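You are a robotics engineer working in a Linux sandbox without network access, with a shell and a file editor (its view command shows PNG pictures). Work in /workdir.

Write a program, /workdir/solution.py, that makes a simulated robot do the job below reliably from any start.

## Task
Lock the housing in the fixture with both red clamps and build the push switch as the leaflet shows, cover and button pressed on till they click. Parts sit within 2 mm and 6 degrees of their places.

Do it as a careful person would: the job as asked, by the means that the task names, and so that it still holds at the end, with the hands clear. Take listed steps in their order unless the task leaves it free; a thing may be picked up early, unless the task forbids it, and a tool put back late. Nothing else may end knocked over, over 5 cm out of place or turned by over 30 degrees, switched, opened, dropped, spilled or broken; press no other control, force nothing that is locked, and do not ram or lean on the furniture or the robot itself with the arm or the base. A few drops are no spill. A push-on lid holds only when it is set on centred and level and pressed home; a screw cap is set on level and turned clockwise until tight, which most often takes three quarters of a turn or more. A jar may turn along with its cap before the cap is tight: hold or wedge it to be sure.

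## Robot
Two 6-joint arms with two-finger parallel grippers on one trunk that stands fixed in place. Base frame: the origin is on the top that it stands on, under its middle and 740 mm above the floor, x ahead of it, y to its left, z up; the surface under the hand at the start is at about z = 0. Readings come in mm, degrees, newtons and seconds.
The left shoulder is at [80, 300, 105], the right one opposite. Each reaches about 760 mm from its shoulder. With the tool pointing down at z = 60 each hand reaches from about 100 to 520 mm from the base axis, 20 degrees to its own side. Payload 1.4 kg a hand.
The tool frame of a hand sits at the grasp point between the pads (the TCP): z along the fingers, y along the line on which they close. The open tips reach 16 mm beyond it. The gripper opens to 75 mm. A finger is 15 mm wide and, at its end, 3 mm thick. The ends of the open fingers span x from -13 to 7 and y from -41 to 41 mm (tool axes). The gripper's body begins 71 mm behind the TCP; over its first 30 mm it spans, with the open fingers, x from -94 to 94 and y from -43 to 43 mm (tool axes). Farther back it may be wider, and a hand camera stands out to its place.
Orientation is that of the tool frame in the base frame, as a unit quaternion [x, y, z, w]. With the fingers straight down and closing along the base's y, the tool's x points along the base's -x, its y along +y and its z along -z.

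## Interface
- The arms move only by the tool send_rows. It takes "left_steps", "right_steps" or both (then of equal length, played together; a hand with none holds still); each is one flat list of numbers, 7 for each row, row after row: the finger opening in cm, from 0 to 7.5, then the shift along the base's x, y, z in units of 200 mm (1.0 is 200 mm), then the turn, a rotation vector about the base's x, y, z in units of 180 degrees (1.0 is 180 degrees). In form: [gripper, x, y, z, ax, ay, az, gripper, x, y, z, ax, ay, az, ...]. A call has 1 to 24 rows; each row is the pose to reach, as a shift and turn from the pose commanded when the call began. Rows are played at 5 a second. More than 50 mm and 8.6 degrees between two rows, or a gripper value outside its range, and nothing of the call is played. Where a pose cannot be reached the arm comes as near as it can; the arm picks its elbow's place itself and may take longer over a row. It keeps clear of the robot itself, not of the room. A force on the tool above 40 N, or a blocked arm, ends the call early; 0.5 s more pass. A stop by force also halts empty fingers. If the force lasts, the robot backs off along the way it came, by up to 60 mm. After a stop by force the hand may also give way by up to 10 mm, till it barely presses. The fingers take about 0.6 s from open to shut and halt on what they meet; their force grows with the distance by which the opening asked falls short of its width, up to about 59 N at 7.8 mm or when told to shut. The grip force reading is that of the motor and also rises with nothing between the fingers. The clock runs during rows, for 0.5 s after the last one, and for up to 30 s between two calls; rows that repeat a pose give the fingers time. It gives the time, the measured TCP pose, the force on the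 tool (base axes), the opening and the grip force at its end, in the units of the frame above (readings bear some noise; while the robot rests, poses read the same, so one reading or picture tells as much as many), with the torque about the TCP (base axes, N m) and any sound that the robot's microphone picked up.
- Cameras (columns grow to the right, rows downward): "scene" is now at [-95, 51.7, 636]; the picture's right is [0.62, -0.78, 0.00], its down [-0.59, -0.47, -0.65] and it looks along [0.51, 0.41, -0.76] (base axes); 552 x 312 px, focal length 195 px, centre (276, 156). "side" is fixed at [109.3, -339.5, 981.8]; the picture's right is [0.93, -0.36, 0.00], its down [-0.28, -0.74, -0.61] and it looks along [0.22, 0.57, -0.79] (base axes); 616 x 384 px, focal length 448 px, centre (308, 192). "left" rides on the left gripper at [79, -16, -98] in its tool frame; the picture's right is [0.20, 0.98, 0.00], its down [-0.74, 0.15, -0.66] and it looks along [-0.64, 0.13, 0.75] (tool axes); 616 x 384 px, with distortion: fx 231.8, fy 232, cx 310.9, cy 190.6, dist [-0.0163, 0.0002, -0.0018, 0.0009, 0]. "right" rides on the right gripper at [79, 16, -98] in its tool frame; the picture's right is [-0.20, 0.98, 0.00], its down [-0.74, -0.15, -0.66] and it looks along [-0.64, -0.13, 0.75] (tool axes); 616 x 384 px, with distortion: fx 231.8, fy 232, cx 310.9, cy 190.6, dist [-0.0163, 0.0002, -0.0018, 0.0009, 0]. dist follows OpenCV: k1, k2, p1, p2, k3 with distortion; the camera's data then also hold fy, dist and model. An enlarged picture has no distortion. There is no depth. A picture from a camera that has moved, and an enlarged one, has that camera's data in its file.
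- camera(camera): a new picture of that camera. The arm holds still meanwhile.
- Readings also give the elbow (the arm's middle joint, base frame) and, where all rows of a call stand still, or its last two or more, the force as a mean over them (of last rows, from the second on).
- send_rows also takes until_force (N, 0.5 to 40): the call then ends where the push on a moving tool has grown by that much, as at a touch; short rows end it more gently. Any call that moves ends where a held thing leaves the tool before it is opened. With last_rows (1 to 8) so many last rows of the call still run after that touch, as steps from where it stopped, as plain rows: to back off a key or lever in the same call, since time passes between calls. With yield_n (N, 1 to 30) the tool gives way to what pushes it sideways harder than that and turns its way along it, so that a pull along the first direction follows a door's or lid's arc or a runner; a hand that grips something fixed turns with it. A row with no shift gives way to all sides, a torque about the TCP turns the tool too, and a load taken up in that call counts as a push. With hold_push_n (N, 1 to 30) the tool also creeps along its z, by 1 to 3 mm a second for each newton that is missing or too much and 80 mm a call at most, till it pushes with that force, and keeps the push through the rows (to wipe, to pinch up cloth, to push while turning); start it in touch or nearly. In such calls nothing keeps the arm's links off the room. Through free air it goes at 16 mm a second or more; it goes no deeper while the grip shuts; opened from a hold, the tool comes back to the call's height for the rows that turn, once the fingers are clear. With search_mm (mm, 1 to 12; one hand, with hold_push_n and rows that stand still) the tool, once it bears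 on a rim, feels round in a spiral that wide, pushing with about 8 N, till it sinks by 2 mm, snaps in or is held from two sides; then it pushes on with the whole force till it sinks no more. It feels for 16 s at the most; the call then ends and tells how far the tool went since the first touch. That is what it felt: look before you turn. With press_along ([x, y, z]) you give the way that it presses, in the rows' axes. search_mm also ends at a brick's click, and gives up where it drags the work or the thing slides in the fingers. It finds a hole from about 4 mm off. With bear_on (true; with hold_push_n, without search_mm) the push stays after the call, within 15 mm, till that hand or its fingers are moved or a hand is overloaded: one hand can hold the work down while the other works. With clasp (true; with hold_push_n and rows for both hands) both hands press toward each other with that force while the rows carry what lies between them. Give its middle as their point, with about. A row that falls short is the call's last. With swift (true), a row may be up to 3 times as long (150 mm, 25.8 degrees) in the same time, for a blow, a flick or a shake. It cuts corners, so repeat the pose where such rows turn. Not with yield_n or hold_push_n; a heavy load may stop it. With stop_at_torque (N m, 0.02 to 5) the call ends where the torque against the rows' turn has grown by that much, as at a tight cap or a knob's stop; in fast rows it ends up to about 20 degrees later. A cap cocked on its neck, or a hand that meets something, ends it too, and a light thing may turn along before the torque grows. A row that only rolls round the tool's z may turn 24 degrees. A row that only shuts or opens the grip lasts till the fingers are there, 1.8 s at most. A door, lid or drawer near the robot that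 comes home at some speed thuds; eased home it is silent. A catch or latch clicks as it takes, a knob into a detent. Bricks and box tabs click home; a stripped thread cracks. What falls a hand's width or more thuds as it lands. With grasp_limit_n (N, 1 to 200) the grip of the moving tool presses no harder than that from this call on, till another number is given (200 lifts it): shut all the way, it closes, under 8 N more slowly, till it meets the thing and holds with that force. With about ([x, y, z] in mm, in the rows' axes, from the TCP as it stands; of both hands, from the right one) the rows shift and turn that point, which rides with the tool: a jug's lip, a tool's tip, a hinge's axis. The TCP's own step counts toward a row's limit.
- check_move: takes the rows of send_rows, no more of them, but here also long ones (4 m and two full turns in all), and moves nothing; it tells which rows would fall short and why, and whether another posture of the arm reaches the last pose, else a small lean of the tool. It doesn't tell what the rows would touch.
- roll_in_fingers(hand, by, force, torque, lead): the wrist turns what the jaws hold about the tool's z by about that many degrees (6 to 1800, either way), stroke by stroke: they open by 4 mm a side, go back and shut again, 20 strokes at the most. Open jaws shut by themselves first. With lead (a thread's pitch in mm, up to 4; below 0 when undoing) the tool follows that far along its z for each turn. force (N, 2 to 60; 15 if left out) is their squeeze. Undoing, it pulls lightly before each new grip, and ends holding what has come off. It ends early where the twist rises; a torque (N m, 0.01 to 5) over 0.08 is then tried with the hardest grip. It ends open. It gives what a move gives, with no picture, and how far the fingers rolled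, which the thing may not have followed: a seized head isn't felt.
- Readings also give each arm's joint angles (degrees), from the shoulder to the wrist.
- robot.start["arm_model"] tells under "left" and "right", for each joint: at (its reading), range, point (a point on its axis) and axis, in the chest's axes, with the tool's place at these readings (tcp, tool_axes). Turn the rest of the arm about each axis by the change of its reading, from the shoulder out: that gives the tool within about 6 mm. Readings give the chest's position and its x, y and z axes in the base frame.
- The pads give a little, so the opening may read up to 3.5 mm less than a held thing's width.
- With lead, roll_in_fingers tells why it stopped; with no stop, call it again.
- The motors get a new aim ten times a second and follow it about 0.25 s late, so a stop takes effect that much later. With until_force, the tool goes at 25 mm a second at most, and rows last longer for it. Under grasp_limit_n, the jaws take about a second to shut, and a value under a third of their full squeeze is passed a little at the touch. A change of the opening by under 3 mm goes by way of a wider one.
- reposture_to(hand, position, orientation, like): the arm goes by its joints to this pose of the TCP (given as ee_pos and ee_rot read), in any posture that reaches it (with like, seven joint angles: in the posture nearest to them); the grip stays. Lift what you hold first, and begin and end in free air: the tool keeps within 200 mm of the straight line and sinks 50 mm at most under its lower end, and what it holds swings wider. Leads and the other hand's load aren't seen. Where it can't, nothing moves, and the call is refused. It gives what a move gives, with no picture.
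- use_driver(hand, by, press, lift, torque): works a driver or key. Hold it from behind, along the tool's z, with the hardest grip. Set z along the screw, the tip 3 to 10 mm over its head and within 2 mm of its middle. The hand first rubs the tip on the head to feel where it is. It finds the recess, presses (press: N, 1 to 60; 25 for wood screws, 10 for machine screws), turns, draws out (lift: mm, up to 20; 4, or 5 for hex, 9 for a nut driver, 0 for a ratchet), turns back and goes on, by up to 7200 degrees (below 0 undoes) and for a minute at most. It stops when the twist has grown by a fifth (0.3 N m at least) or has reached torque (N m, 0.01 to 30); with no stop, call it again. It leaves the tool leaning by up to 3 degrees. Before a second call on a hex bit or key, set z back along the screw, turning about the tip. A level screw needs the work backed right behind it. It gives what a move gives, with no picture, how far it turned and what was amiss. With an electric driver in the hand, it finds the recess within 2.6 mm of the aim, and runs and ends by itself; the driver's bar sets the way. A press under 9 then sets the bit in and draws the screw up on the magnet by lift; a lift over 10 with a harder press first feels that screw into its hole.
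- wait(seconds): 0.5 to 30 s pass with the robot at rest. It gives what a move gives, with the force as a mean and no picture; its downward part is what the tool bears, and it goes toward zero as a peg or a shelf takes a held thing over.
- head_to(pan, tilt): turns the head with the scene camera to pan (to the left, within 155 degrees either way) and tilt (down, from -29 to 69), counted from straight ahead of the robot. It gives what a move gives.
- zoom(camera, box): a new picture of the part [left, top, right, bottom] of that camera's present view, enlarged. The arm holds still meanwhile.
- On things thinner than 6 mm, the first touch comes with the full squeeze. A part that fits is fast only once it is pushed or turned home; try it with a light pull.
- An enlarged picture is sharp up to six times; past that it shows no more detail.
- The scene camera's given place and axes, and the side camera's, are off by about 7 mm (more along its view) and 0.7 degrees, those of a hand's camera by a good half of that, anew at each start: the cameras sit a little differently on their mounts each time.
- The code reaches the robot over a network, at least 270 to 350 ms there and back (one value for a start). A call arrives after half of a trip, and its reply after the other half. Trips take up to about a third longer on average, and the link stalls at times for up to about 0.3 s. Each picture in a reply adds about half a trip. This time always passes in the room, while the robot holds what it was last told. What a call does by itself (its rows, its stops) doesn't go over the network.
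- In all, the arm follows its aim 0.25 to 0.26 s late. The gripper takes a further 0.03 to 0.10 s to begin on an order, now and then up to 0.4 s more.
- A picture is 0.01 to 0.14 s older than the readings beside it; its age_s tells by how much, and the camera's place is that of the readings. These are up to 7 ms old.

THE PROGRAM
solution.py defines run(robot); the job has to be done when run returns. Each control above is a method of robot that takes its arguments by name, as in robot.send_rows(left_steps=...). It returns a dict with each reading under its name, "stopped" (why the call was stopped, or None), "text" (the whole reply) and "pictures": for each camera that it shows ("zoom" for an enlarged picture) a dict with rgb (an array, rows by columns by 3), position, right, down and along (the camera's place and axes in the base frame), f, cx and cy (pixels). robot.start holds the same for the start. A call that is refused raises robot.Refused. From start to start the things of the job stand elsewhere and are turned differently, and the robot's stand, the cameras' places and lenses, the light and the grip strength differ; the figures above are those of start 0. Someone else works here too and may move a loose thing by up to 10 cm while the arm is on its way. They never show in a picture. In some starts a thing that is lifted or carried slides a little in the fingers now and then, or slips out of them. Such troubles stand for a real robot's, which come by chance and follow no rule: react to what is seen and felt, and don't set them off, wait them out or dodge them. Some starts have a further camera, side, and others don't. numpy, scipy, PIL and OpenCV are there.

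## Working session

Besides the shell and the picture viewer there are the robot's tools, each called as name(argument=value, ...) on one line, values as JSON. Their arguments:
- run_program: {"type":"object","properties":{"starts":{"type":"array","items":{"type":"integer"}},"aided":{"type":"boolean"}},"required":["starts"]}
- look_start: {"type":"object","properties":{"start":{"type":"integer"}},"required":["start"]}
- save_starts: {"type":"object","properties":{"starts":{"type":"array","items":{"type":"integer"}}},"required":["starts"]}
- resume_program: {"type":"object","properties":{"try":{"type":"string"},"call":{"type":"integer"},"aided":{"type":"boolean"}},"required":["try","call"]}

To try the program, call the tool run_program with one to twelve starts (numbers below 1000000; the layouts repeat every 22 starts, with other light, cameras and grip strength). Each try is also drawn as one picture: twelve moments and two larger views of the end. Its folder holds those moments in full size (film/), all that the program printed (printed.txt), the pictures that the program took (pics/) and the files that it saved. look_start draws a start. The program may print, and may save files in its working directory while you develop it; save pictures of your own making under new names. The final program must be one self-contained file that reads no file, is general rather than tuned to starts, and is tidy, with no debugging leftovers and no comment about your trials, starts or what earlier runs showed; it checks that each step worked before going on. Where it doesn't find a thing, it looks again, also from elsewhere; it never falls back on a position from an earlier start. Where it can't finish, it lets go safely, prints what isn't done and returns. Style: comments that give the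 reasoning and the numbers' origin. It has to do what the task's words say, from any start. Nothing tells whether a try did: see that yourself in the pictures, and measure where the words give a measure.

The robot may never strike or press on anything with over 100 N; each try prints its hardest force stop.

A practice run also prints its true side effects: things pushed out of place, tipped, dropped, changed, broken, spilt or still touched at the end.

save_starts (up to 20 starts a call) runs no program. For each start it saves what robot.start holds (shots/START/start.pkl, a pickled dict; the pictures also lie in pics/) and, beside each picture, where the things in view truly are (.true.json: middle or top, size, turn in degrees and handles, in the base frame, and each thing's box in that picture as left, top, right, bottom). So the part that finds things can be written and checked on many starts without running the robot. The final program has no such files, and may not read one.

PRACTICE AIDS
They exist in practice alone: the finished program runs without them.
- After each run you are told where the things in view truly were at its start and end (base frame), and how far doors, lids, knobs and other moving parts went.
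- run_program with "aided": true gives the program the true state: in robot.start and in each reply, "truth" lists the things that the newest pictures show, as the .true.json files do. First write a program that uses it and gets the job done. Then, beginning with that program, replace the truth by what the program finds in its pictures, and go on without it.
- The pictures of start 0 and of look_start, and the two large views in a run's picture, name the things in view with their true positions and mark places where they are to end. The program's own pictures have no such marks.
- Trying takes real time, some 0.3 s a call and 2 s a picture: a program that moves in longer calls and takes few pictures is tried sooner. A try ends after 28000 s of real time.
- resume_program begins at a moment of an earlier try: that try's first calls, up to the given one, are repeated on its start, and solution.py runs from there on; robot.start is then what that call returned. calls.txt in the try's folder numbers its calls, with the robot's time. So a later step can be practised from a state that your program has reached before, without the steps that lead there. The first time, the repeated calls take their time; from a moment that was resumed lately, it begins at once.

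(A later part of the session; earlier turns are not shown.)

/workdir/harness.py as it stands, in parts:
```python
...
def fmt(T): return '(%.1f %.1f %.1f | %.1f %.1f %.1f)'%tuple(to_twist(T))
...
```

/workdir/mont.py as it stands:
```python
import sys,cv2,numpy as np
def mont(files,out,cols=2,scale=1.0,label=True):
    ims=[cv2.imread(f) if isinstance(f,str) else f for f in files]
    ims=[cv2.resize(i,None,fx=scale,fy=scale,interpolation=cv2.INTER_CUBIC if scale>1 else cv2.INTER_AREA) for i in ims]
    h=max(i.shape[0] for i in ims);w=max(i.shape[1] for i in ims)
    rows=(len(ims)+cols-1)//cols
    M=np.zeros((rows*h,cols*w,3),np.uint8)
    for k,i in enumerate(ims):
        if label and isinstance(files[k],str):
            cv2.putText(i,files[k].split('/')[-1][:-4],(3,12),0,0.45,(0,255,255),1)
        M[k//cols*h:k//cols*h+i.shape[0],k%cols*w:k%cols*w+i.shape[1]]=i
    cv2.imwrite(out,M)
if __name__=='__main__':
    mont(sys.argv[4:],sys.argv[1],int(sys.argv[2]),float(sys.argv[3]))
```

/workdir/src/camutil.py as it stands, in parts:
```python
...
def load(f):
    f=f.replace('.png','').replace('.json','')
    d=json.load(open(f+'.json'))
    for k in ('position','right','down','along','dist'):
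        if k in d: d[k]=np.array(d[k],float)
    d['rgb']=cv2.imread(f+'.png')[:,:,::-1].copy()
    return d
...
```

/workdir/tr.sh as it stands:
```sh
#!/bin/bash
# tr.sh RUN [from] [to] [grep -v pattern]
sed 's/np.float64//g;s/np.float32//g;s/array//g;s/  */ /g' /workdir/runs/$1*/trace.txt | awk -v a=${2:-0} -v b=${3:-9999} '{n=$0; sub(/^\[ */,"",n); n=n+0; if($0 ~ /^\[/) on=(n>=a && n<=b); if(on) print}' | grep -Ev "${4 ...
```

run_program(starts=[134,135,136,137,141,147])

```text
start 134: the program ran to its end; ended at 836 s after 416 calls; force stops 0; side effects: none; picture: runs/056_start134/film.png
truly, at the start (base frame, mm): long switch housing middle [644.0, 481.0, 11.0], turned -33.0 degrees; orange mains terminal middle [440.0, 376.0, 13.0], turned -13.0 degrees; green load terminal middle [293.0, 239.0, 13.0], turned 84.0 degrees; contact unit middle [200.0, 350.0, 20.0], turned -30.0 degrees; cord grip middle [160.0, 62.0, 12.0], turned -110.0 degrees; cord grip middle [141.0, 106.0, 12.0], turned 14.0 degrees; switch cover middle [319.0, -12.0, 10.0], turned 61.0 degrees; button cap middle [145.0, -41.0, 8.0], turned 166.0 degrees; left swing clamp middle [406.0, 234.0, 83.0], turned to 0.0 degrees (shut 90.0, open 0.0); right swing clamp middle [289.0, 117.0, 83.0], turned to 0.0 degrees (shut 90.0, open 0.0); leaflet middle [581.0, -19.0, 133.0], turned -141.0 degrees
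truly, at the end (base frame, mm): long switch housing middle [350.0, 173.0, 73.0], turned -135.0 degrees; orange mains terminal middle [370.0, 203.0, 82.0], turned -135.0 degrees; green load terminal middle [322.0, 155.0, 82.0], turned -135.0 degrees; contact unit middle [345.0, 178.0, 89.0], turned -135.0 degrees; cord grip middle [387.0, 186.0, 81.0], turned -135.0 degrees; cord grip middle [339.0, 138.0, 81.0], turned 45.0 degrees; pilot lamp middle [363.0, 161.0, 85.0], turned 74.0 degrees; switch cover middle [350.0, 173.0, 89.0], turned -135.0 degrees; button cap middle [345.0, 178.0, 109.0], turned -102.0 degrees; left swing clamp middle [406.0, 229.0, 83.0], turned to 90.0 degrees (shut 90.0, open 0.0); right swing clamp middle [294.0, 117.0, 83.0], turned to 90.0 degrees (shut 90.0, open 0.0)
truly, parts that move: left swing clamp turns from 90 (shut) to 0 (open) degrees: 0 at the start, 0 to 90 on the way, 90 at the end; right swing clamp turns from 90 (shut) to 0 (open) degrees: 0 at the start, 0 to 90 on the way, 90 at the end
setback: the left arm reports: out of reach
setback: the lamp is not where it was
the switch is built and clamped

start 135: the program ran to its end; ended at 757 s after 380 calls; force stops 0; side effects: none; picture: runs/056_start135/film.png
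truly, at the start (base frame, mm): long switch housing middle [577.0, 428.0, 11.0], turned 150.0 degrees; orange mains terminal middle [468.0, 590.0, 13.0], turned 151.0 degrees; green load terminal middle [291.0, 254.0, 13.0], turned -45.0 degrees; contact unit middle [709.0, 512.0, 20.0], turned -78.0 degrees; cord grip middle [370.0, 44.0, 12.0], turned 140.0 degrees; cord grip middle [264.0, -31.0, 12.0], turned -114.0 degrees; pilot lamp middle [470.0, 404.0, 16.0], turned -81.0 degrees; switch cover middle [154.0, 56.0, 10.0], turned 165.0 degrees; button cap middle [81.0, -125.0, 8.0], turned -103.0 degrees; leaflet middle [562.0, -23.0, 133.0], turned -136.0 degrees; right swing clamp middle [324.0, 152.0, 83.0], turned to 0.0 degrees (shut 90.0, open 0.0)
truly, at the end (base frame, mm): long switch housing middle [385.0, 209.0, 73.0], turned -135.0 degrees; orange mains terminal middle [405.0, 238.0, 82.0], turned -135.0 degrees; green load terminal middle [356.0, 190.0, 82.0], turned -135.0 degrees; contact unit middle [380.0, 214.0, 89.0], turned -135.0 degrees; cord grip middle [374.0, 173.0, 81.0], turned -135.0 degrees; cord grip middle [422.0, 221.0, 81.0], turned -135.0 degrees; pilot lamp middle [397.0, 197.0, 85.0], turned -126.0 degrees; switch cover middle [385.0, 209.0, 89.0], turned -135.0 degrees; button cap middle [380.0, 214.0, 109.0], turned -110.0 degrees; left swing clamp middle [442.0, 265.0, 83.0], turned to 90.0 degrees (shut 90.0, open 0.0); right swing clamp middle [329.0, 152.0, 83.0], turned to 90.0 degrees (shut 90.0, open 0.0)
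truly, parts that move: right swing clamp turns from 90 (shut) to 0 (open) degrees: 0 at the start, 0 to 90 on the way, 90 at the end; left swing clamp turns from 90 (shut) to 0 (open) degrees: 0 at the start, 0 to 90 on the way, 90 at the end
setback: the green terminal is not where it was
the switch is built and clamped

start 136: the program ran to its end; ended at 671 s after 372 calls; force stops 0; side effects: none; picture: runs/056_start136/film.png
truly, at the start (base frame, mm): long switch housing middle [367.0, 518.0, 11.0], turned -26.0 degrees; orange mains terminal middle [200.0, 550.0, 13.0], turned -154.0 degrees; green load terminal middle [390.0, 179.0, 13.0], turned 148.0 degrees; contact unit middle [139.0, 241.0, 20.0], turned 44.0 degrees; cord grip middle [174.0, 89.0, 12.0], turned -45.0 degrees; cord grip middle [290.0, -134.0, 12.0], turned -104.0 degrees; pilot lamp middle [291.0, 364.0, 16.0], turned 81.0 degrees; switch cover middle [93.0, 130.0, 10.0], turned 112.0 degrees; button cap middle [359.0, 108.0, 8.0], turned 68.0 degrees; left swing clamp middle [271.0, 253.0, 83.0], turned to 0.0 degrees (shut 90.0, open 0.0); right swing clamp middle [271.0, 87.0, 83.0], turned to 0.0 degrees (shut 90.0, open 0.0); leaflet middle [546.0, -3.0, 133.0], turned -93.0 degrees
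truly, at the end (base frame, mm): long switch housing middle [275.0, 170.0, 73.0], turned -90.0 degrees; orange mains terminal middle [269.0, 203.0, 82.0], turned -90.0 degrees; green load terminal middle [269.0, 136.0, 82.0], turned -90.0 degrees; contact unit middle [269.0, 169.0, 89.0], turned -90.0 degrees; cord grip middle [293.0, 136.0, 81.0], turned 90.0 degrees; cord grip middle [292.0, 203.0, 81.0], turned -90.0 degrees; pilot lamp middle [292.0, 170.0, 85.0], turned 81.0 degrees; switch cover middle [275.0, 170.0, 89.0], turned -90.0 degrees; button cap middle [269.0, 169.0, 109.0], turned 158.0 degrees; left swing clamp middle [275.0, 249.0, 83.0], turned to 90.0 degrees (shut 90.0, open 0.0); right swing clamp middle [275.0, 91.0, 83.0], turned to 90.0 degrees (shut 90.0, open 0.0)
truly, parts that move: left swing clamp turns from 90 (shut) to 0 (open) degrees: 0 at the start, 0 to 90 on the way, 90 at the end; right swing clamp turns from 90 (shut) to 0 (open) degrees: 0 at the start, 0 to 90 on the way, 90 at the end
the switch is built and clamped

start 137: the program ran to its end; ended at 724 s after 375 calls; force stops 0; side effects: none; picture: runs/056_start137/film.png
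truly, at the start (base frame, mm): long switch housing middle [153.0, 174.0, 11.0], turned 100.0 degrees; orange mains terminal middle [702.0, 349.0, 13.0], turned -161.0 degrees; green load terminal middle [146.0, -46.0, 13.0], turned -113.0 degrees; contact unit middle [478.0, 437.0, 20.0], turned 152.0 degrees; cord grip middle [434.0, 97.0, 12.0], turned 26.0 degrees; cord grip middle [230.0, -212.0, 12.0], turned 108.0 degrees; pilot lamp middle [491.0, 246.0, 16.0], turned -18.0 degrees; switch cover middle [324.0, -30.0, 10.0], turned 33.0 degrees; button cap middle [105.0, -127.0, 8.0], turned 115.0 degrees; left swing clamp middle [371.0, 199.0, 83.0], turned to 0.0 degrees (shut 90.0, open 0.0); right swing clamp middle [253.0, 82.0, 83.0], turned to 0.0 degrees (shut 90.0, open 0.0); leaflet middle [524.0, -93.0, 133.0], turned -125.0 degrees
truly, at the end (base frame, mm): long switch housing middle [315.0, 138.0, 73.0], turned -135.0 degrees; orange mains terminal middle [334.0, 167.0, 82.0], turned -135.0 degrees; green load terminal middle [286.0, 119.0, 82.0], turned -135.0 degrees; contact unit middle [310.0, 143.0, 89.0], turned -135.0 degrees; cord grip middle [351.0, 150.0, 81.0], turned 45.0 degrees; cord grip middle [303.0, 102.0, 81.0], turned -135.0 degrees; pilot lamp middle [328.0, 126.0, 85.0], turned -68.0 degrees; switch cover middle [315.0, 138.0, 89.0], turned -135.0 degrees; button cap middle [310.0, 143.0, 109.0], turned 157.0 degrees; left swing clamp middle [371.0, 194.0, 83.0], turned to 90.0 degrees (shut 90.0, open 0.0); right swing clamp middle [259.0, 82.0, 83.0], turned to 90.0 degrees (shut 90.0, open 0.0)
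truly, parts that move: left swing clamp turns from 90 (shut) to 0 (open) degrees: 0 at the start, 0 to 90 on the way, 90 at the end; right swing clamp turns from 90 (shut) to 0 (open) degrees: 0 at the start, 0 to 90 on the way, 90 at the end
the switch is built and clamped

start 141: the program ran to its end; ended at 745 s after 383 calls; force stops 0; side effects: none; picture: runs/056_start141/film.png
truly, at the start (base frame, mm): long switch housing middle [74.0, 551.0, 11.0], turned 141.0 degrees; orange mains terminal middle [368.0, 383.0, 13.0], turned 142.0 degrees; green load terminal middle [147.0, -117.0, 13.0], turned 165.0 degrees; contact unit middle [264.0, 479.0, 20.0], turned 109.0 degrees; cord grip middle [97.0, 58.0, 12.0], turned -127.0 degrees; cord grip middle [347.0, -119.0, 12.0], turned -46.0 degrees; pilot lamp middle [345.0, 621.0, 16.0], turned -104.0 degrees; switch cover middle [117.0, 137.0, 10.0], turned 15.0 degrees; button cap middle [325.0, -7.0, 8.0], turned 44.0 degrees; left swing clamp middle [271.0, 253.0, 83.0], turned to 0.0 degrees (shut 90.0, open 0.0); leaflet middle [560.0, 121.0, 133.0], turned -96.0 degrees; right swing clamp middle [271.0, 87.0, 83.0], turned to 0.0 degrees (shut 90.0, open 0.0)
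truly, at the end (base frame, mm): long switch housing middle [275.0, 170.0, 73.0], turned -90.0 degrees; orange mains terminal middle [268.0, 205.0, 82.0], turned -90.0 degrees; green load terminal middle [268.0, 137.0, 82.0], turned -90.0 degrees; contact unit middle [268.0, 170.0, 89.0], turned -90.0 degrees; cord grip middle [292.0, 136.0, 81.0], turned -90.0 degrees; cord grip middle [292.0, 205.0, 81.0], turned 90.0 degrees; pilot lamp middle [292.0, 170.0, 85.0], turned 171.0 degrees; switch cover middle [275.0, 170.0, 89.0], turned -90.0 degrees; button cap middle [268.0, 170.0, 109.0], turned 82.0 degrees; left swing clamp middle [275.0, 249.0, 83.0], turned to 90.0 degrees (shut 90.0, open 0.0); right swing clamp middle [275.0, 91.0, 83.0], turned to 90.0 degrees (shut 90.0, open 0.0)
truly, parts that move: left swing clamp turns from 90 (shut) to 0 (open) degrees: 0 at the start, 0 to 90 on the way, 90 at the end; right swing clamp turns from 90 (shut) to 0 (open) degrees: 0 at the start, 0 to 90 on the way, 90 at the end
the switch is built and clamped

start 147: the program ran to its end; ended at 664 s after 341 calls; force stops 0; side effects: none; picture: runs/056_start147/film.png
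truly, at the start (base frame, mm): long switch housing middle [463.0, 528.0, 11.0], turned 75.0 degrees; orange mains terminal middle [260.0, 355.0, 13.0], turned -69.0 degrees; green load terminal middle [410.0, 128.0, 13.0], turned 150.0 degrees; contact unit middle [622.0, 487.0, 20.0], turned 30.0 degrees; cord grip middle [306.0, 77.0, 12.0], turned -144.0 degrees; cord grip middle [190.0, 278.0, 12.0], turned -28.0 degrees; pilot lamp middle [273.0, 285.0, 16.0], turned 112.0 degrees; switch cover middle [256.0, 4.0, 10.0], turned 61.0 degrees; button cap middle [130.0, 10.0, 8.0], turned -25.0 degrees; left swing clamp middle [371.0, 270.0, 83.0], turned to 0.0 degrees (shut 90.0, open 0.0); right swing clamp middle [253.0, 152.0, 83.0], turned to 0.0 degrees (shut 90.0, open 0.0); leaflet middle [513.0, -28.0, 133.0], turned -131.0 degrees
truly, at the end (base frame, mm): long switch housing middle [315.0, 209.0, 73.0], turned -135.0 degrees; orange mains terminal middle [334.0, 238.0, 82.0], turned -135.0 degrees; green load terminal middle [286.0, 190.0, 82.0], turned -135.0 degrees; contact unit middle [309.0, 214.0, 89.0], turned -135.0 degrees; cord grip middle [303.0, 173.0, 81.0], turned -135.0 degrees; cord grip middle [351.0, 221.0, 81.0], turned -135.0 degrees; pilot lamp middle [327.0, 197.0, 85.0], turned 111.0 degrees; switch cover middle [315.0, 209.0, 89.0], turned -135.0 degrees; button cap middle [309.0, 214.0, 109.0], turned 22.0 degrees; left swing clamp middle [371.0, 265.0, 83.0], turned to 90.0 degrees (shut 90.0, open 0.0); right swing clamp middle [259.0, 152.0, 83.0], turned to 90.0 degrees (shut 90.0, open 0.0); leaflet middle [513.0, -28.0, 133.0], turned -131.0 degrees
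truly, parts that move: left swing clamp turns from 90 (shut) to 0 (open) degrees: 0 at the start, 0 to 90 on the way, 90 at the end; right swing clamp turns from 90 (shut) to 0 (open) degrees: 0 at the start, 0 to 90 on the way, 90 at the end
the switch is built and clamped
```

```bash
cd /workdir && n=$(grep -m1 "ADVANCE lamp" runs/055_start148/trace.txt | sed 's/\[ *\([0-9]*\).*/\1/'); W=210 ./tr.sh 055_start148 $n $((n+75)) "hints|plates|FIND" | head -120
```

```text
[367] fit fixture sup 0.48 mer 0.48 L3569 f610 off (0.1 0.1 0.3 | 0.1 -0.1 0.0) sig 1.9 0.5 1.6s
[367] fit housing sup 0.41 mer 0.39 L3326 f610 off (-0.1 0.2 0.6 | 0.2 0.2 0.2) sig 0.4 0.2 0.1s
[367] fit second cord grip sup 0.70 mer 0.69 L442 f610 off (0.1 -0.2 0.3 | 0.3 0.1 -0.2) sig 2.1 1.2 0.1s
[367] seat second cord grip (-0.0 0.1 0.7 | -0.1 0.2 179.9)
[367] ADVANCE lamp clock 730.0
[367] choice lamp 25.9 ('left', '(2.9 4.9 33.8 | 76.4 -132.3 20.5)', '(-0.4 4.0 0.7 | 20.8 0.0 12.0)', (32.0))
[367] stroke lamp 0.044337403313317036 ('left', '(466.4 258.9 43.4 | 82.6 159.9 -0.0)', ([-10., 40., -21., -19., -0., -44.]), ([-45. , 77.94, 0. ]), ([ 5.7 , -4.27, 28. ]))
[367] route left [-10. 36. -21. -19. -0. -44.] 2 0.1s
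[369] fit lamp sup 0.64 mer 0.63 L1255 f1386 off (0.2 -2.6 -1.4 | 0.3 0.2 -1.0) sig 4.1 4.5 0.2s
[371] fit lamp sup 0.63 mer 0.58 L1360 f1386 off (0.4 2.3 -1.4 | 0.0 0.0 -0.3) sig 1.9 1.3 0.1s
[373] raked (3.7 -3.6 27.3 | 3.2 3.0 0.1) -0.3 (466.3 258.0 43.4 | -84.5 -158.9 -0.0) (466.3 258.0 43.4 | -84.5 -158.9 -0.0)
[374] ADVANCE lamp clock 760.5
[374] route left [ 1. 23. -5. -22. 1. -54.] 1 0.0s
[376] inspect lamp [416. 341. 12.] 1 None
[376] inspect lamp [416. 341. 12.] 2 None
[377] route left [ -8. 28. -15. -17. 1. -55.] 1 0.0s
[379] inspect lamp [442. 279. 24.] 1 ((0.4), (1.04), '(443.4 275.3 1.3 | 0.2 -0.1 -1.4)')
[379] inspect lamp [447. 272. 7.] 2 ((0.69), (1.37), '(457.1 247.9 6.3 | 25.0 -113.8 -113.4)')
[379] inspect lamp [441. 281. 32.] 2 None
[379] FOUND lamp (457.2 247.7 6.0 | 24.9 -113.8 -113.5)
[379] ADVANCE lamp clock 765.5
[379] choice lamp 56.8 ('left', '(0.0 11.9 16.0 | 90.0 -0.0 0.0)', '(0.0 0.0 0.0 | 0.0 0.0 -24.0)', (66.0))
[379] stroke lamp inf False
[379] route left [ -1. 35. -11. -24. -0. 49.] 2 0.5s
[381] fit lamp sup 0.00 mer 0.00 L0 f1281 off (0.0 0.0 0.0 | 0.0 0.0 0.0) sig 4.5 2.2 0.1s
[381] SETBACK the lamp is not where it was 
[382] ADVANCE lamp clock 787.3
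[382] route left [-12. 26. -20. -11. 0. -85.] 2 0.1s
[384] inspect lamp [450. 274. 24.] 1 ((0.22), (0.86), '(448.9 274.6 -0.2 | -0.3 -0.1 0.1)')
[384] inspect lamp [457. 248. 12.] 1 ((0.12), (0.44), '(443.9 268.2 0.3 | 0.2 0.1 -6.2)')
[384] inspect lamp [448. 272. 7.] 2 ((0.67), (1.43), '(458.1 247.6 7.3 | 23.7 -111.2 -116.4)')
[384] inspect lamp [449. 279. 32.] 2 ((0.22), (0.84), '(449.1 275.3 31.0 | 176.6 21.6 -1.4)')
[384] inspect lamp [457. 248. 12.] 2 ((0.67), (1.44), '(458.1 247.6 7.3 | 23.7 -111.2 -116.5)')
[384] FOUND lamp (458.3 246.5 6.0 | 23.8 -111.6 -116.2)
[384] ADVANCE lamp clock 793.0
[384] choice lamp 64.1 ('left', '(-2.0 12.7 16.0 | 89.8 7.9 7.9)', '(0.5 2.7 0.3 | 13.9 -1.3 -9.7)', (48.0))
[384] stroke lamp inf False
[384] route left [ 4. 40. -18. -19. -13. 30.] 2 0.1s
[385] TEXT send_rows stopped in row 23 (left hand): the force on the tool passed its limit at 40 N (the readings are from after the stop); the commanded pose is now the measured one stopped in row 23 (left hand
[386] SETBACK the left arm reports: stopped in row 23 (left hand): the force on the tool passed its limit at 40 N (the readings are from after the stop); the commanded pose is now the measured one 
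[386] ADVANCE lamp clock 811.0
[386] choice lamp 68.2 ('left', '(-2.0 12.7 16.0 | 89.8 7.9 7.9)', '(0.5 2.7 0.3 | 13.9 -1.3 -9.7)', (48.0))
[386] stroke lamp inf False
[387] route left [ 4. 40. -18. -19. -13. 30.] 2 10.5s
[389] fit lamp sup 0.00 mer 0.00 L0 f1355 off (0.0 0.0 0.0 | 0.0 0.0 0.0) sig 4.6 2.0 0.1s
[389] SETBACK the lamp is not where it was 
[390] ADVANCE lamp clock 829.0
[390] route left [-13. 27. -21. -11. 0. -85.] 2 0.1s
[392] inspect lamp [449. 275. 24.] 1 ((0.21), (0.84), '(448.6 274.8 0.6 | -0.1 0.3 2.6)')
[392] inspect lamp [458. 246. 12.] 1 ((0.26), (0.58), '(456.4 258.1 -0.7 | -0.0 -0.3 -3.6)')
[392] inspect lamp [449. 268. 7.] 2 ((0.35), (1.02), '(429.4 254.9 6.2 | 55.9 90.1 86.7)')
[392] inspect lamp [450. 275. 32.] 2 ((0.19), (0.84), '(449.5 273.8 32.3 | 170.0 -51.3 -6.3)')
[392] inspect lamp [458. 246. 12.] 2 ((0.39), (1.11), '(459.6 248.5 6.7 | 27.8 -107.3 -113.4)')
[393] route left [-11. 25. -11. -19. 1. -82.] 1 0.0s
[395] inspect lamp [448. 278. 24.] 1 ((0.22), (0.85), '(448.5 275.1 1.0 | 0.1 0.2 8.3)')
[395] inspect lamp [448. 271. 7.] 2 ((0.7), (1.47), '(457.6 247.7 7.2 | 24.2 -113.1 -114.7)')
[395] inspect lamp [448. 281. 32.] 2 None
[395] FOUND lamp (457.7 247.0 6.0 | 24.2 -113.2 -114.7)
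[395] ADVANCE lamp clock 837.6
[395] choice lamp 72.8 ('left', '(-2.0 12.7 16.0 | 89.8 7.9 7.9)', '(0.5 2.7 0.3 | 13.9 -1.3 -9.7)', (48.0))
[395] stroke lamp inf False
[395] route left [ 5. 40. -17. -20. -15. 30.] 2 0.4s
[397] fit lamp sup 0.00 mer 0.00 L0 f1351 off (0.0 0.0 0.0 | 0.0 0.0 0.0) sig 4.6 2.1 0.1s
[397] SETBACK the lamp is not where it was 
[398] ADVANCE lamp clock 856.9
[398] route left [-13. 27. -21. -11. 0. -85.] 2 0.1s
[401] inspect lamp [448. 276. 24.] 1 ((0.19), (0.84), '(448.0 275.9 0.0 | -0.3 0.1 2.5)')
[401] inspect lamp [458. 247. 12.] 1 ((0.1), (0.46), '(445.2 268.4 -0.2 | 0.0 -0.2 -3.4)')
[401] inspect lamp [448. 269. 7.] 2 ((0.67), (1.43), '(457.9 247.5 6.8 | 23.7 -110.9 -116.8)')
[401] inspect lamp [458. 247. 12.] 2 ((0.41), (1.13), '(459.9 248.4 6.0 | 27.7 -107.3 -113.6)')
[401] FOUND lamp (458.1 246.5 6.0 | 23.8 -111.2 -116.4)
[401] ADVANCE lamp clock 864.6
[401] choice lamp 75.4 ('left', '(-3.9 13.0 16.0 | 89.0 15.7 15.7)', '(1.1 3.6 0.6 | 19.3 -2.5 -18.4)', (56.0))
[401] stroke lamp inf False
[401] route left [ 8. 45. -24. -12. -19. 37.] 2 0.3s
[404] fit lamp sup 0.00 mer 0.00 L0 f1190 off (0.0 0.0 0.0 | 0.0 0.0 0.0) sig 4.7 2.0 0.1s
[404] SETBACK the lamp is not where it was 
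[405] ADVANCE lamp clock 887.0
[405] route left [-13. 27. -21. -11. 0. -85.] 2 0.1s
[408] inspect lamp [449. 277. 24.] 1 ((0.21), (0.87), '(448.7 277.4 0.9 | 0.0 -0.1 -7.1)')
[408] inspect lamp [458. 247. 12.] 1 ((0.18), (0.47), '(456.7 261.6 0.6 | 0.2 -0.2 0.8)')
[408] inspect lamp [449. 271. 7.] 2 ((0.31), (1.01), '(462.9 251.9 4.2 | 35.2 -103.8 -107.5)')
[408] inspect lamp [458. 247. 12.] 2 ((0.3), (0.98), '(430.3 255.7 7.4 | 50.5 91.0 92.8)')
[409] route left [-11. 25. -10. -19. 1. -82.] 1 0.0s
[411] inspect lamp [448. 277. 24.] 1 ((0.22), (0.82), '(448.4 274.8 1.5 | 0.1 0.1 -6.9)')
[411] inspect lamp [448. 270. 7.] 2 ((0.7), (1.47), '(457.7 247.4 7.0 | 24.2 -112.3 -115.3)')
[411] inspect lamp [447. 280. 32.] 2 None
[411] FOUND lamp (457.9 246.5 6.0 | 24.2 -112.5 -115.2)
[411] ADVANCE lamp clock 898.2
[411] choice lamp 79.0 ('left', '(-2.0 12.7 16.0 | 89.8 7.9 7.9)', '(0.5 2.7 0.3 | 13.9 -1.3 -9.7)', (48.0))
[411] stroke lamp inf False
[411] route left [ 5. 40. -17. -19. -14. 30.] 2 0.4s
[413] fit lamp sup 0.00 mer 0.00 L0 f1349 off (0.0 0.0 0.0 | 0.0 0.0 0.0) sig 4.6 2.1 0.1s
[413] SETBACK the lamp is not where it was 
[414] ADVANCE lamp clock 917.5
[414] route left [-13. 27. -21. -11. 0. -85.] 1 0.0s
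[416] inspect lamp [448. 275. 24.] 1 ((0.23), (0.87), '(448.3 274.7 0.3 | -0.2 -0.2 -1.2)')
[416] inspect lamp [458. 247. 12.] 1 ((0.24), (0.57), '(455.9 257.9 -1.2 | 0.0 0.0 6.5)')
[416] inspect lamp [448. 268. 7.] 2 ((0.67), (1.41), '(457.6 247.5 7.1 | 23.6 -110.9 -116.7)')
[416] inspect lamp [449. 276. 32.] 2 ((0.22), (0.88), '(449.7 272.6 31.9 | 168.0 -63.9 -2.0)')
[416] inspect lamp [458. 247. 12.] 2 ((0.39), (1.1), '(459.5 248.2 6.1 | 27.4 -107.6 -113.7)')
[416] FOUND lamp (457.8 246.4 6.0 | 23.7 -111.4 -116.4)
[416] ADVANCE lamp clock 922.3
[416] choice lamp 81.7 ('left', '(-3.9 13.0 16.0 | 89.0 15.7 15.7)', '(1.1 3.6 0.6 | 19.3 -2.5 -18.4)', (56.0))
[416] stroke lamp inf False
[416] route left [ 8. 45. -24. -12. -20. 37.] 2 0.2s
[418] fit lamp sup 0.00 mer 0.00 L0 f1201 off (0.0 0.0 0.0 | 0.0 0.0 0.0) sig 4.7 2.0 0.1s
[418] SETBACK the lamp is not where it was 
[419] ADVANCE lamp clock 941.8
[419] route left [-13. 27. -21. -11. 0. -85.] 2 0.1s
[422] inspect lamp [448. 277. 24.] 1 ((0.19), (0.83), '(447.9 277.3 -0.2 | -0.3 0.1 2.2)')
[422] inspect lamp [458. 246. 12.] 1 ((0.2), (0.47), '(456.5 260.9 -0.3 | -0.2 0.0 4.1)')
[422] inspect lamp [448. 271. 7.] 2 ((0.67), (1.44), '(457.9 249.0 7.1 | 23.9 -110.9 -116.6)')
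[422] inspect lamp [458. 246. 12.] 2 ((0.29), (0.96), '(430.2 254.7 6.4 | 50.2 90.6 93.1)')
[422] FOUND lamp (458.1 247.9 6.0 | 23.9 -111.3 -116.3)
[422] ADVANCE lamp clock 949.9
[422] choice lamp 85.0 ('left', '(-2.0 12.7 16.0 | 89.8 7.9 7.9)', '(1.1 2.9 0.4 | 15.8 -2.5 -21.5)', (56.0))
[422] stroke lamp inf False
[422] route left [ 6. 35. -10. -25. -13. 42.] 2 0.1s
[424] fit lamp sup 0.00 mer 0.00 L0 f1168 off (0.0 0.0 0.0 | 0.0 0.0 0.0) sig 4.7 2.0 0.1s
```

```bash
cd /workdir && W=210 ./tr.sh 055_start145 0 999 "hints|plates|FIND|inspect" | grep -B7 -A2 SETBACK | head -70
```

```text
[139] fit contact unit sup 0.73 mer 0.73 L641 f477 off (0.1 0.4 -1.1 | -0.5 -0.2 0.2) sig 2.1 1.2 0.2s
[139] seat contact unit (-0.1 0.3 -0.2 | -0.4 -0.2 0.2)
[139] ADVANCE orange terminal clock 284.1
[139] choice orange terminal 15.7 ('left', '(0.0 8.7 30.5 | 97.5 97.5 -45.5)', '(0.0 0.0 0.0 | 0.0 0.0 0.0)', (42.0))
[139] stroke orange terminal -4.804742079524646 ('left', '(661.2 439.1 38.2 | -110.9 106.1 -22.8)', ([ 17., 63., -55., -38., -2., 76.]), ([-98.67, -35.91, 0. ]), ([23.07, -7.84, 24.9 ]))
[139] route left [ 17. 61. -55. -38. -2. 76.] 2 0.4s
[142] fit orange terminal sup 0.81 mer 0.71 L1532 f959 off (12.9 -5.6 2.3 | 0.6 0.3 0.0) sig 4.8 1.1 0.1s
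[144] SETBACK something is in the left arm's way 
[145] ADVANCE orange terminal clock 311.1
[145] choice orange terminal 15.1 ('left', '(0.0 7.3 29.3 | 104.1 104.1 -37.9)', '(0.1 -1.8 0.1 | -9.2 0.0 7.7)', (48.0))
[145] stroke orange terminal -4.503165691556148 ('left', '(675.9 432.1 39.0 | 4.9 140.6 12.4)', ([ 11., 65., -58., -47., 1., -15.]), ([-105., 0., 0.]), ([ 19.74, -21.12, 27.22]))
[145] route left [ 11. 62. -58. -47. 1. -15.] 2 0.0s
[148] fit orange terminal sup 0.09 mer 0.08 L1643 f781 off (-0.7 -0.6 -2.8 | 0.1 -0.1 0.3) sig 4.1 1.0 0.7s
[148] SETBACK the orange terminal is not where it was 
[148] ADVANCE orange terminal clock 323.7
[148] route left [ 18. 60. -61. -18. -2. 85.] 2 0.1s
[151] FOUND orange terminal (634.6 401.9 11.1 | -47.8 80.6 48.4)
[151] ADVANCE orange terminal clock 335.9
[151] choice orange terminal 25.1 ('left', '(-8.7 7.3 12.5 | 83.7 39.0 39.0)', '(0.0 0.0 0.0 | 0.0 0.0 0.0)', (44.0))
[151] stroke orange terminal -4.3150548726064795 ('left', '(657.1 408.0 36.0 | -138.4 75.7 -32.7)', ([ 15., 50., -29., -52., -2., 108.]), ([-105., 0., 0.]), ([-11.71, -22.79, 20.82]))
[151] route left [ 15. 48. -29. -52. -2. 108.] 2 0.0s
[154] SETBACK something is in the left arm's way 
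[154] ADVANCE orange terminal clock 347.2
[154] choice orange terminal 25.2 ('left', '(-8.7 7.3 12.5 | 83.7 39.0 39.0)', '(0.0 0.0 0.0 | 0.0 0.0 0.0)', (44.0))
[154] stroke orange terminal -4.22917268764808 ('left', '(657.2 408.4 36.1 | 69.2 137.8 25.1)', ([ 6., 63., -55., -37., 2., -60.]), ([-105., 0., 0.]), ([-11.86, -22.77, 21.25]))
[154] route left [ 6. 60. -55. -37. 2. -60.] 2 0.1s
[158] fit orange terminal sup 0.16 mer 0.09 L1341 f840 off (-0.0 -10.5 -1.5 | -1.6 1.5 -0.3) sig 4.5 1.4 0.7s
[158] SETBACK the orange terminal is not where it was 
[158] ADVANCE orange terminal clock 362.7
[159] FOUND orange terminal (660.6 387.7 11.0 | -50.4 79.8 50.9)
[159] ADVANCE orange terminal clock 362.7
[159] choice orange terminal 27.0 ('left', '(-8.7 7.3 12.5 | 83.7 39.0 39.0)', '(-0.1 -1.5 0.1 | -7.7 0.0 -9.2)', (50.0))
[159] stroke orange terminal -3.989900329684774 ('left', '(678.4 402.3 35.2 | -84.9 114.7 -24.0)', ([ 14., 55., -37., -59., -3., 60.]), ([-105., 0., 0.]), ([-12.71, -18.09, 26.27]))
[159] route left [ 14. 53. -37. -59. -3. 60.] 3 0.1s
[164] SETBACK something is in the left arm's way 
[164] ADVANCE orange terminal clock 385.4
[164] choice orange terminal 27.0 ('left', '(-8.7 7.3 12.5 | 83.7 39.0 39.0)', '(-0.1 -1.5 0.1 | -7.7 0.0 -9.2)', (50.0))
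```

```bash
cd /workdir && python3 mont.py v/a.png 3 0.5 runs/055_start145/fits/{142,148,158}.jpg runs/055_start148/fits/{369,371,381}.jpg; sed -n 139,165p runs/055_start145/calls.txt | tr '\n' ';'; W=210 ./tr.sh 055_start145 164 215 "hints|plates|FIND|inspect| settle | fit "; python3 - <<'EOF'
from lib import *
import harness
for cp in ('055_start145/cp_139','055_start145/cp_145','055_start145/cp_154','055_start148/cp_367','055_start148/cp_374'):
    job=pickle.load(open(f'runs/{cp}.pkl','rb'));a=job.arms['left'];print(cp,a.lag.round(2).tolist(),a.offsets,a.command-job.belief.read['left'],a.in_step,fmt(a.T))
EOF
```

```text
139 284.4 s zoom;140 297.8 s send_rows;141 303.2 s send_rows;142 303.6 s zoom;143 306.5 s send_rows;144 307.9 s send_rows;145 311.1 s send_rows;146 318.7 s send_rows;147 323.7 s send_rows;148 324.0 s zoom;149 330.7 s send_rows;150 335.9 s send_rows;151 336.3 s zoom;152 344.2 s send_rows;153 345.6 s send_rows;154 347.2 s send_rows;155 355.9 s send_rows;156 361.5 s send_rows;157 362.7 s send_rows;158 363.0 s zoom;159 364.2 s zoom;160 375.6 s send_rows;161 381.2 s send_rows;162 382.2 s send_rows;163 383.6 s send_rows;164 385.4 s send_rows;165 391.3 s send_rows;[164] SETBACK something is in the left arm's way 
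[164] ADVANCE orange terminal clock 385.4
[164] choice orange terminal 27.0 ('left', '(-8.7 7.3 12.5 | 83.7 39.0 39.0)', '(-0.1 -1.5 0.1 | -7.7 0.0 -9.2)', (50.0))
[164] stroke orange terminal -3.5708164195275156 ('left', '(674.9 391.8 31.4 | -103.7 79.5 -48.8)', ([ 14., 45., 1., -103., -4., 94.]), ([-105., 0., 0.]), ([-12.26, -21.87, 16.95]))
[164] route left [ 14. 42. 1. -103. -4. 94.] 1 0.0s
[170] raked (1.0 -3.4 5.0 | 1.9 0.6 -0.1) -1.6 (669.9 390.7 31.5 | -103.3 79.7 -48.9) (669.9 390.7 31.5 | -103.3 79.7 -48.9)
[171] ADVANCE orange terminal clock 401.7
[171] route left [ 17. 24. -1. -43. -3. 83.] 2 0.1s
[173] FOUND orange terminal (557.1 388.9 11.0 | -47.8 80.1 48.4)
[173] ADVANCE orange terminal clock 404.8
[173] choice orange terminal 23.0 ('left', '(-9.5 3.9 12.5 | 77.6 54.3 54.3)', '(0.0 0.0 0.0 | 0.0 0.0 0.0)', (44.0))
[173] stroke orange terminal -1.1987762085630127 ('left', '(580.1 399.4 36.1 | -121.6 121.1 -8.6)', ([ 16., 59., -54., -16., -1., 75.]), ([-42.29, 15.39, 0. ]), ([ -9.77, -17.41, 21.9 ]))
[173] route left [ 16. 57. -54. -16. -1. 75.] 1 0.0s
[180] raked (8.0 -18.6 -10.2 | 4.5 2.4 0.3) 2.2 (586.2 400.5 35.6 | -122.2 121.7 -8.6) (586.2 400.5 35.6 | -122.2 121.7 -8.6)
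[181] ADVANCE orange terminal clock 428.6
[182] FOUND orange terminal (546.5 397.6 11.0 | -49.0 79.5 49.8)
[182] ADVANCE orange terminal clock 428.6
[182] choice orange terminal 23.1 ('left', '(-9.5 3.9 12.5 | 77.6 54.3 54.3)', '(0.0 0.0 0.0 | 0.0 0.0 0.0)', (44.0))
[182] stroke orange terminal -0.9156391934687023 ('left', '(571.1 414.5 36.1 | -123.4 119.1 -8.4)', ([ 18., 59., -52., -16., -1., 74.]), ([-30., 0., 0.]), ([ -9.78, -16.57, 27.82]))
[182] route left [ 18. 56. -52. -16. -1. 74.] 1 0.0s
[188] raked (1.0 -23.4 -6.8 | 5.7 1.3 -0.4) 1.4 (575.0 417.7 36.1 | -123.6 119.1 -8.6) (575.0 417.7 36.1 | -123.6 119.1 -8.6)
[189] ADVANCE orange terminal clock 449.8
[190] FOUND orange terminal (538.5 397.7 11.0 | -49.7 79.4 50.2)
[190] ADVANCE orange terminal clock 449.8
[190] choice orange terminal 23.0 ('left', '(-9.5 3.9 12.5 | 77.6 54.3 54.3)', '(0.0 0.0 0.0 | 0.0 0.0 0.0)', (44.0))
[190] stroke orange terminal -0.5696502196205141 ('left', '(554.9 385.3 35.5 | 157.8 -86.5 0.0)', ([ 15., 56., -47., -8., -0., 108.]), ([-37.5 , 64.95, 0. ]), ([ -9.21, -20.2 , -4.06]))
[190] route left [ 15. 53. -47. -8. -0. 108.] 1 0.0s
[196] raked (10.0 -5.5 -2.0 | 0.8 1.8 0.7) 4.3 (551.1 395.5 35.3 | 157.7 -86.3 -1.0) (556.1 386.9 35.3 | 157.7 -86.3 -1.0)
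[197] ADVANCE orange terminal clock 470.4
[197] route left [ 27. 38. -28. -15. -0. 83.] 1 0.0s
[199] FOUND orange terminal (514.1 449.3 11.0 | -46.1 81.0 47.1)
[199] ADVANCE orange terminal clock 472.3
[199] choice orange terminal 22.9 ('left', '(-9.5 3.9 12.5 | 77.6 54.3 54.3)', '(0.0 0.0 0.0 | 0.0 0.0 0.0)', (44.0))
[199] stroke orange terminal inf False
[199] route left [ 22. 43. -27. -28. -15. -50.] 2 0.0s
[208] closed 24.3 25.0 25.0
[210] ADVANCE orange terminal clock 494.0
[210] deliver orange terminal inf 21.89630903375151 (486.2 409.2 11.0 | -90.7 52.4 90.7)
[210] route left [ 15. 26. -0. -46. 5. 13.] 2 0.1s
055_start145/cp_139 [[-0.42, -1.18, -0.84, -0.6, -0.69, -0.47], [0.42, 0.96, 0.57, 0.71, 0.8, 0.52]] [-0.69 -4.34  2.08 -5.19 -0.29 -1.6 ] [ 0.19 -0.81 -1.3   0.8  -0.41  0.18] True (385.5 212.6 129.3 | -160.2 -65.4 -24.5)
055_start145/cp_145 [[-0.42, -1.18, -0.84, -0.6, -0.66, -0.47], [0.42, 0.96, 0.57, 0.71, 0.8, 0.52]] [-0.61 -4.16  2.25 -5.05 -0.32 -1.73] [ 0.34 -0.39  0.26  0.49 -0.38 -0.31] True (649.1 443.5 54.9 | -112.1 106.2 -23.1)
055_start145/cp_154 [[-0.42, -1.18, -0.25, -0.82, -0.75, -0.47], [0.46, 0.53, 0.57, 0.71, 0.79, 0.52]] [-0.61 -4.23  2.38 -5.05 -0.32 -1.74] [-0.57  0.32 -0.67  0.83  0.67 -0.58] True (657.8 410.6 97.4 | -137.1 74.5 -34.3)
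055_start148/cp_367 [[-0.22, -0.95, -1.03, -0.6, -0.66, -0.74], [0.46, 0.66, 0.36, 0.79, 0.7, 0.44]] [-0.65 -0.8   0.53 -0.8   1.97  3.78] [-0.13 -0.62 -1.1   0.56 -0.39  0.23] True (300.9 103.7 127.5 | 65.4 157.4 -6.1)
055_start148/cp_374 [[-0.22, -0.95, -1.03, -0.72, -0.66, -0.74], [0.46, 0.64, 0.72, 0.79, 0.62, 0.44]] [-0.64 -0.78  0.48 -0.8   1.96  3.76] [ 0.27 -0.84  0.41 -0.58 -0.29 -0.44] True (424.2 337.0 51.8 | 84.0 157.8 2.3)
```

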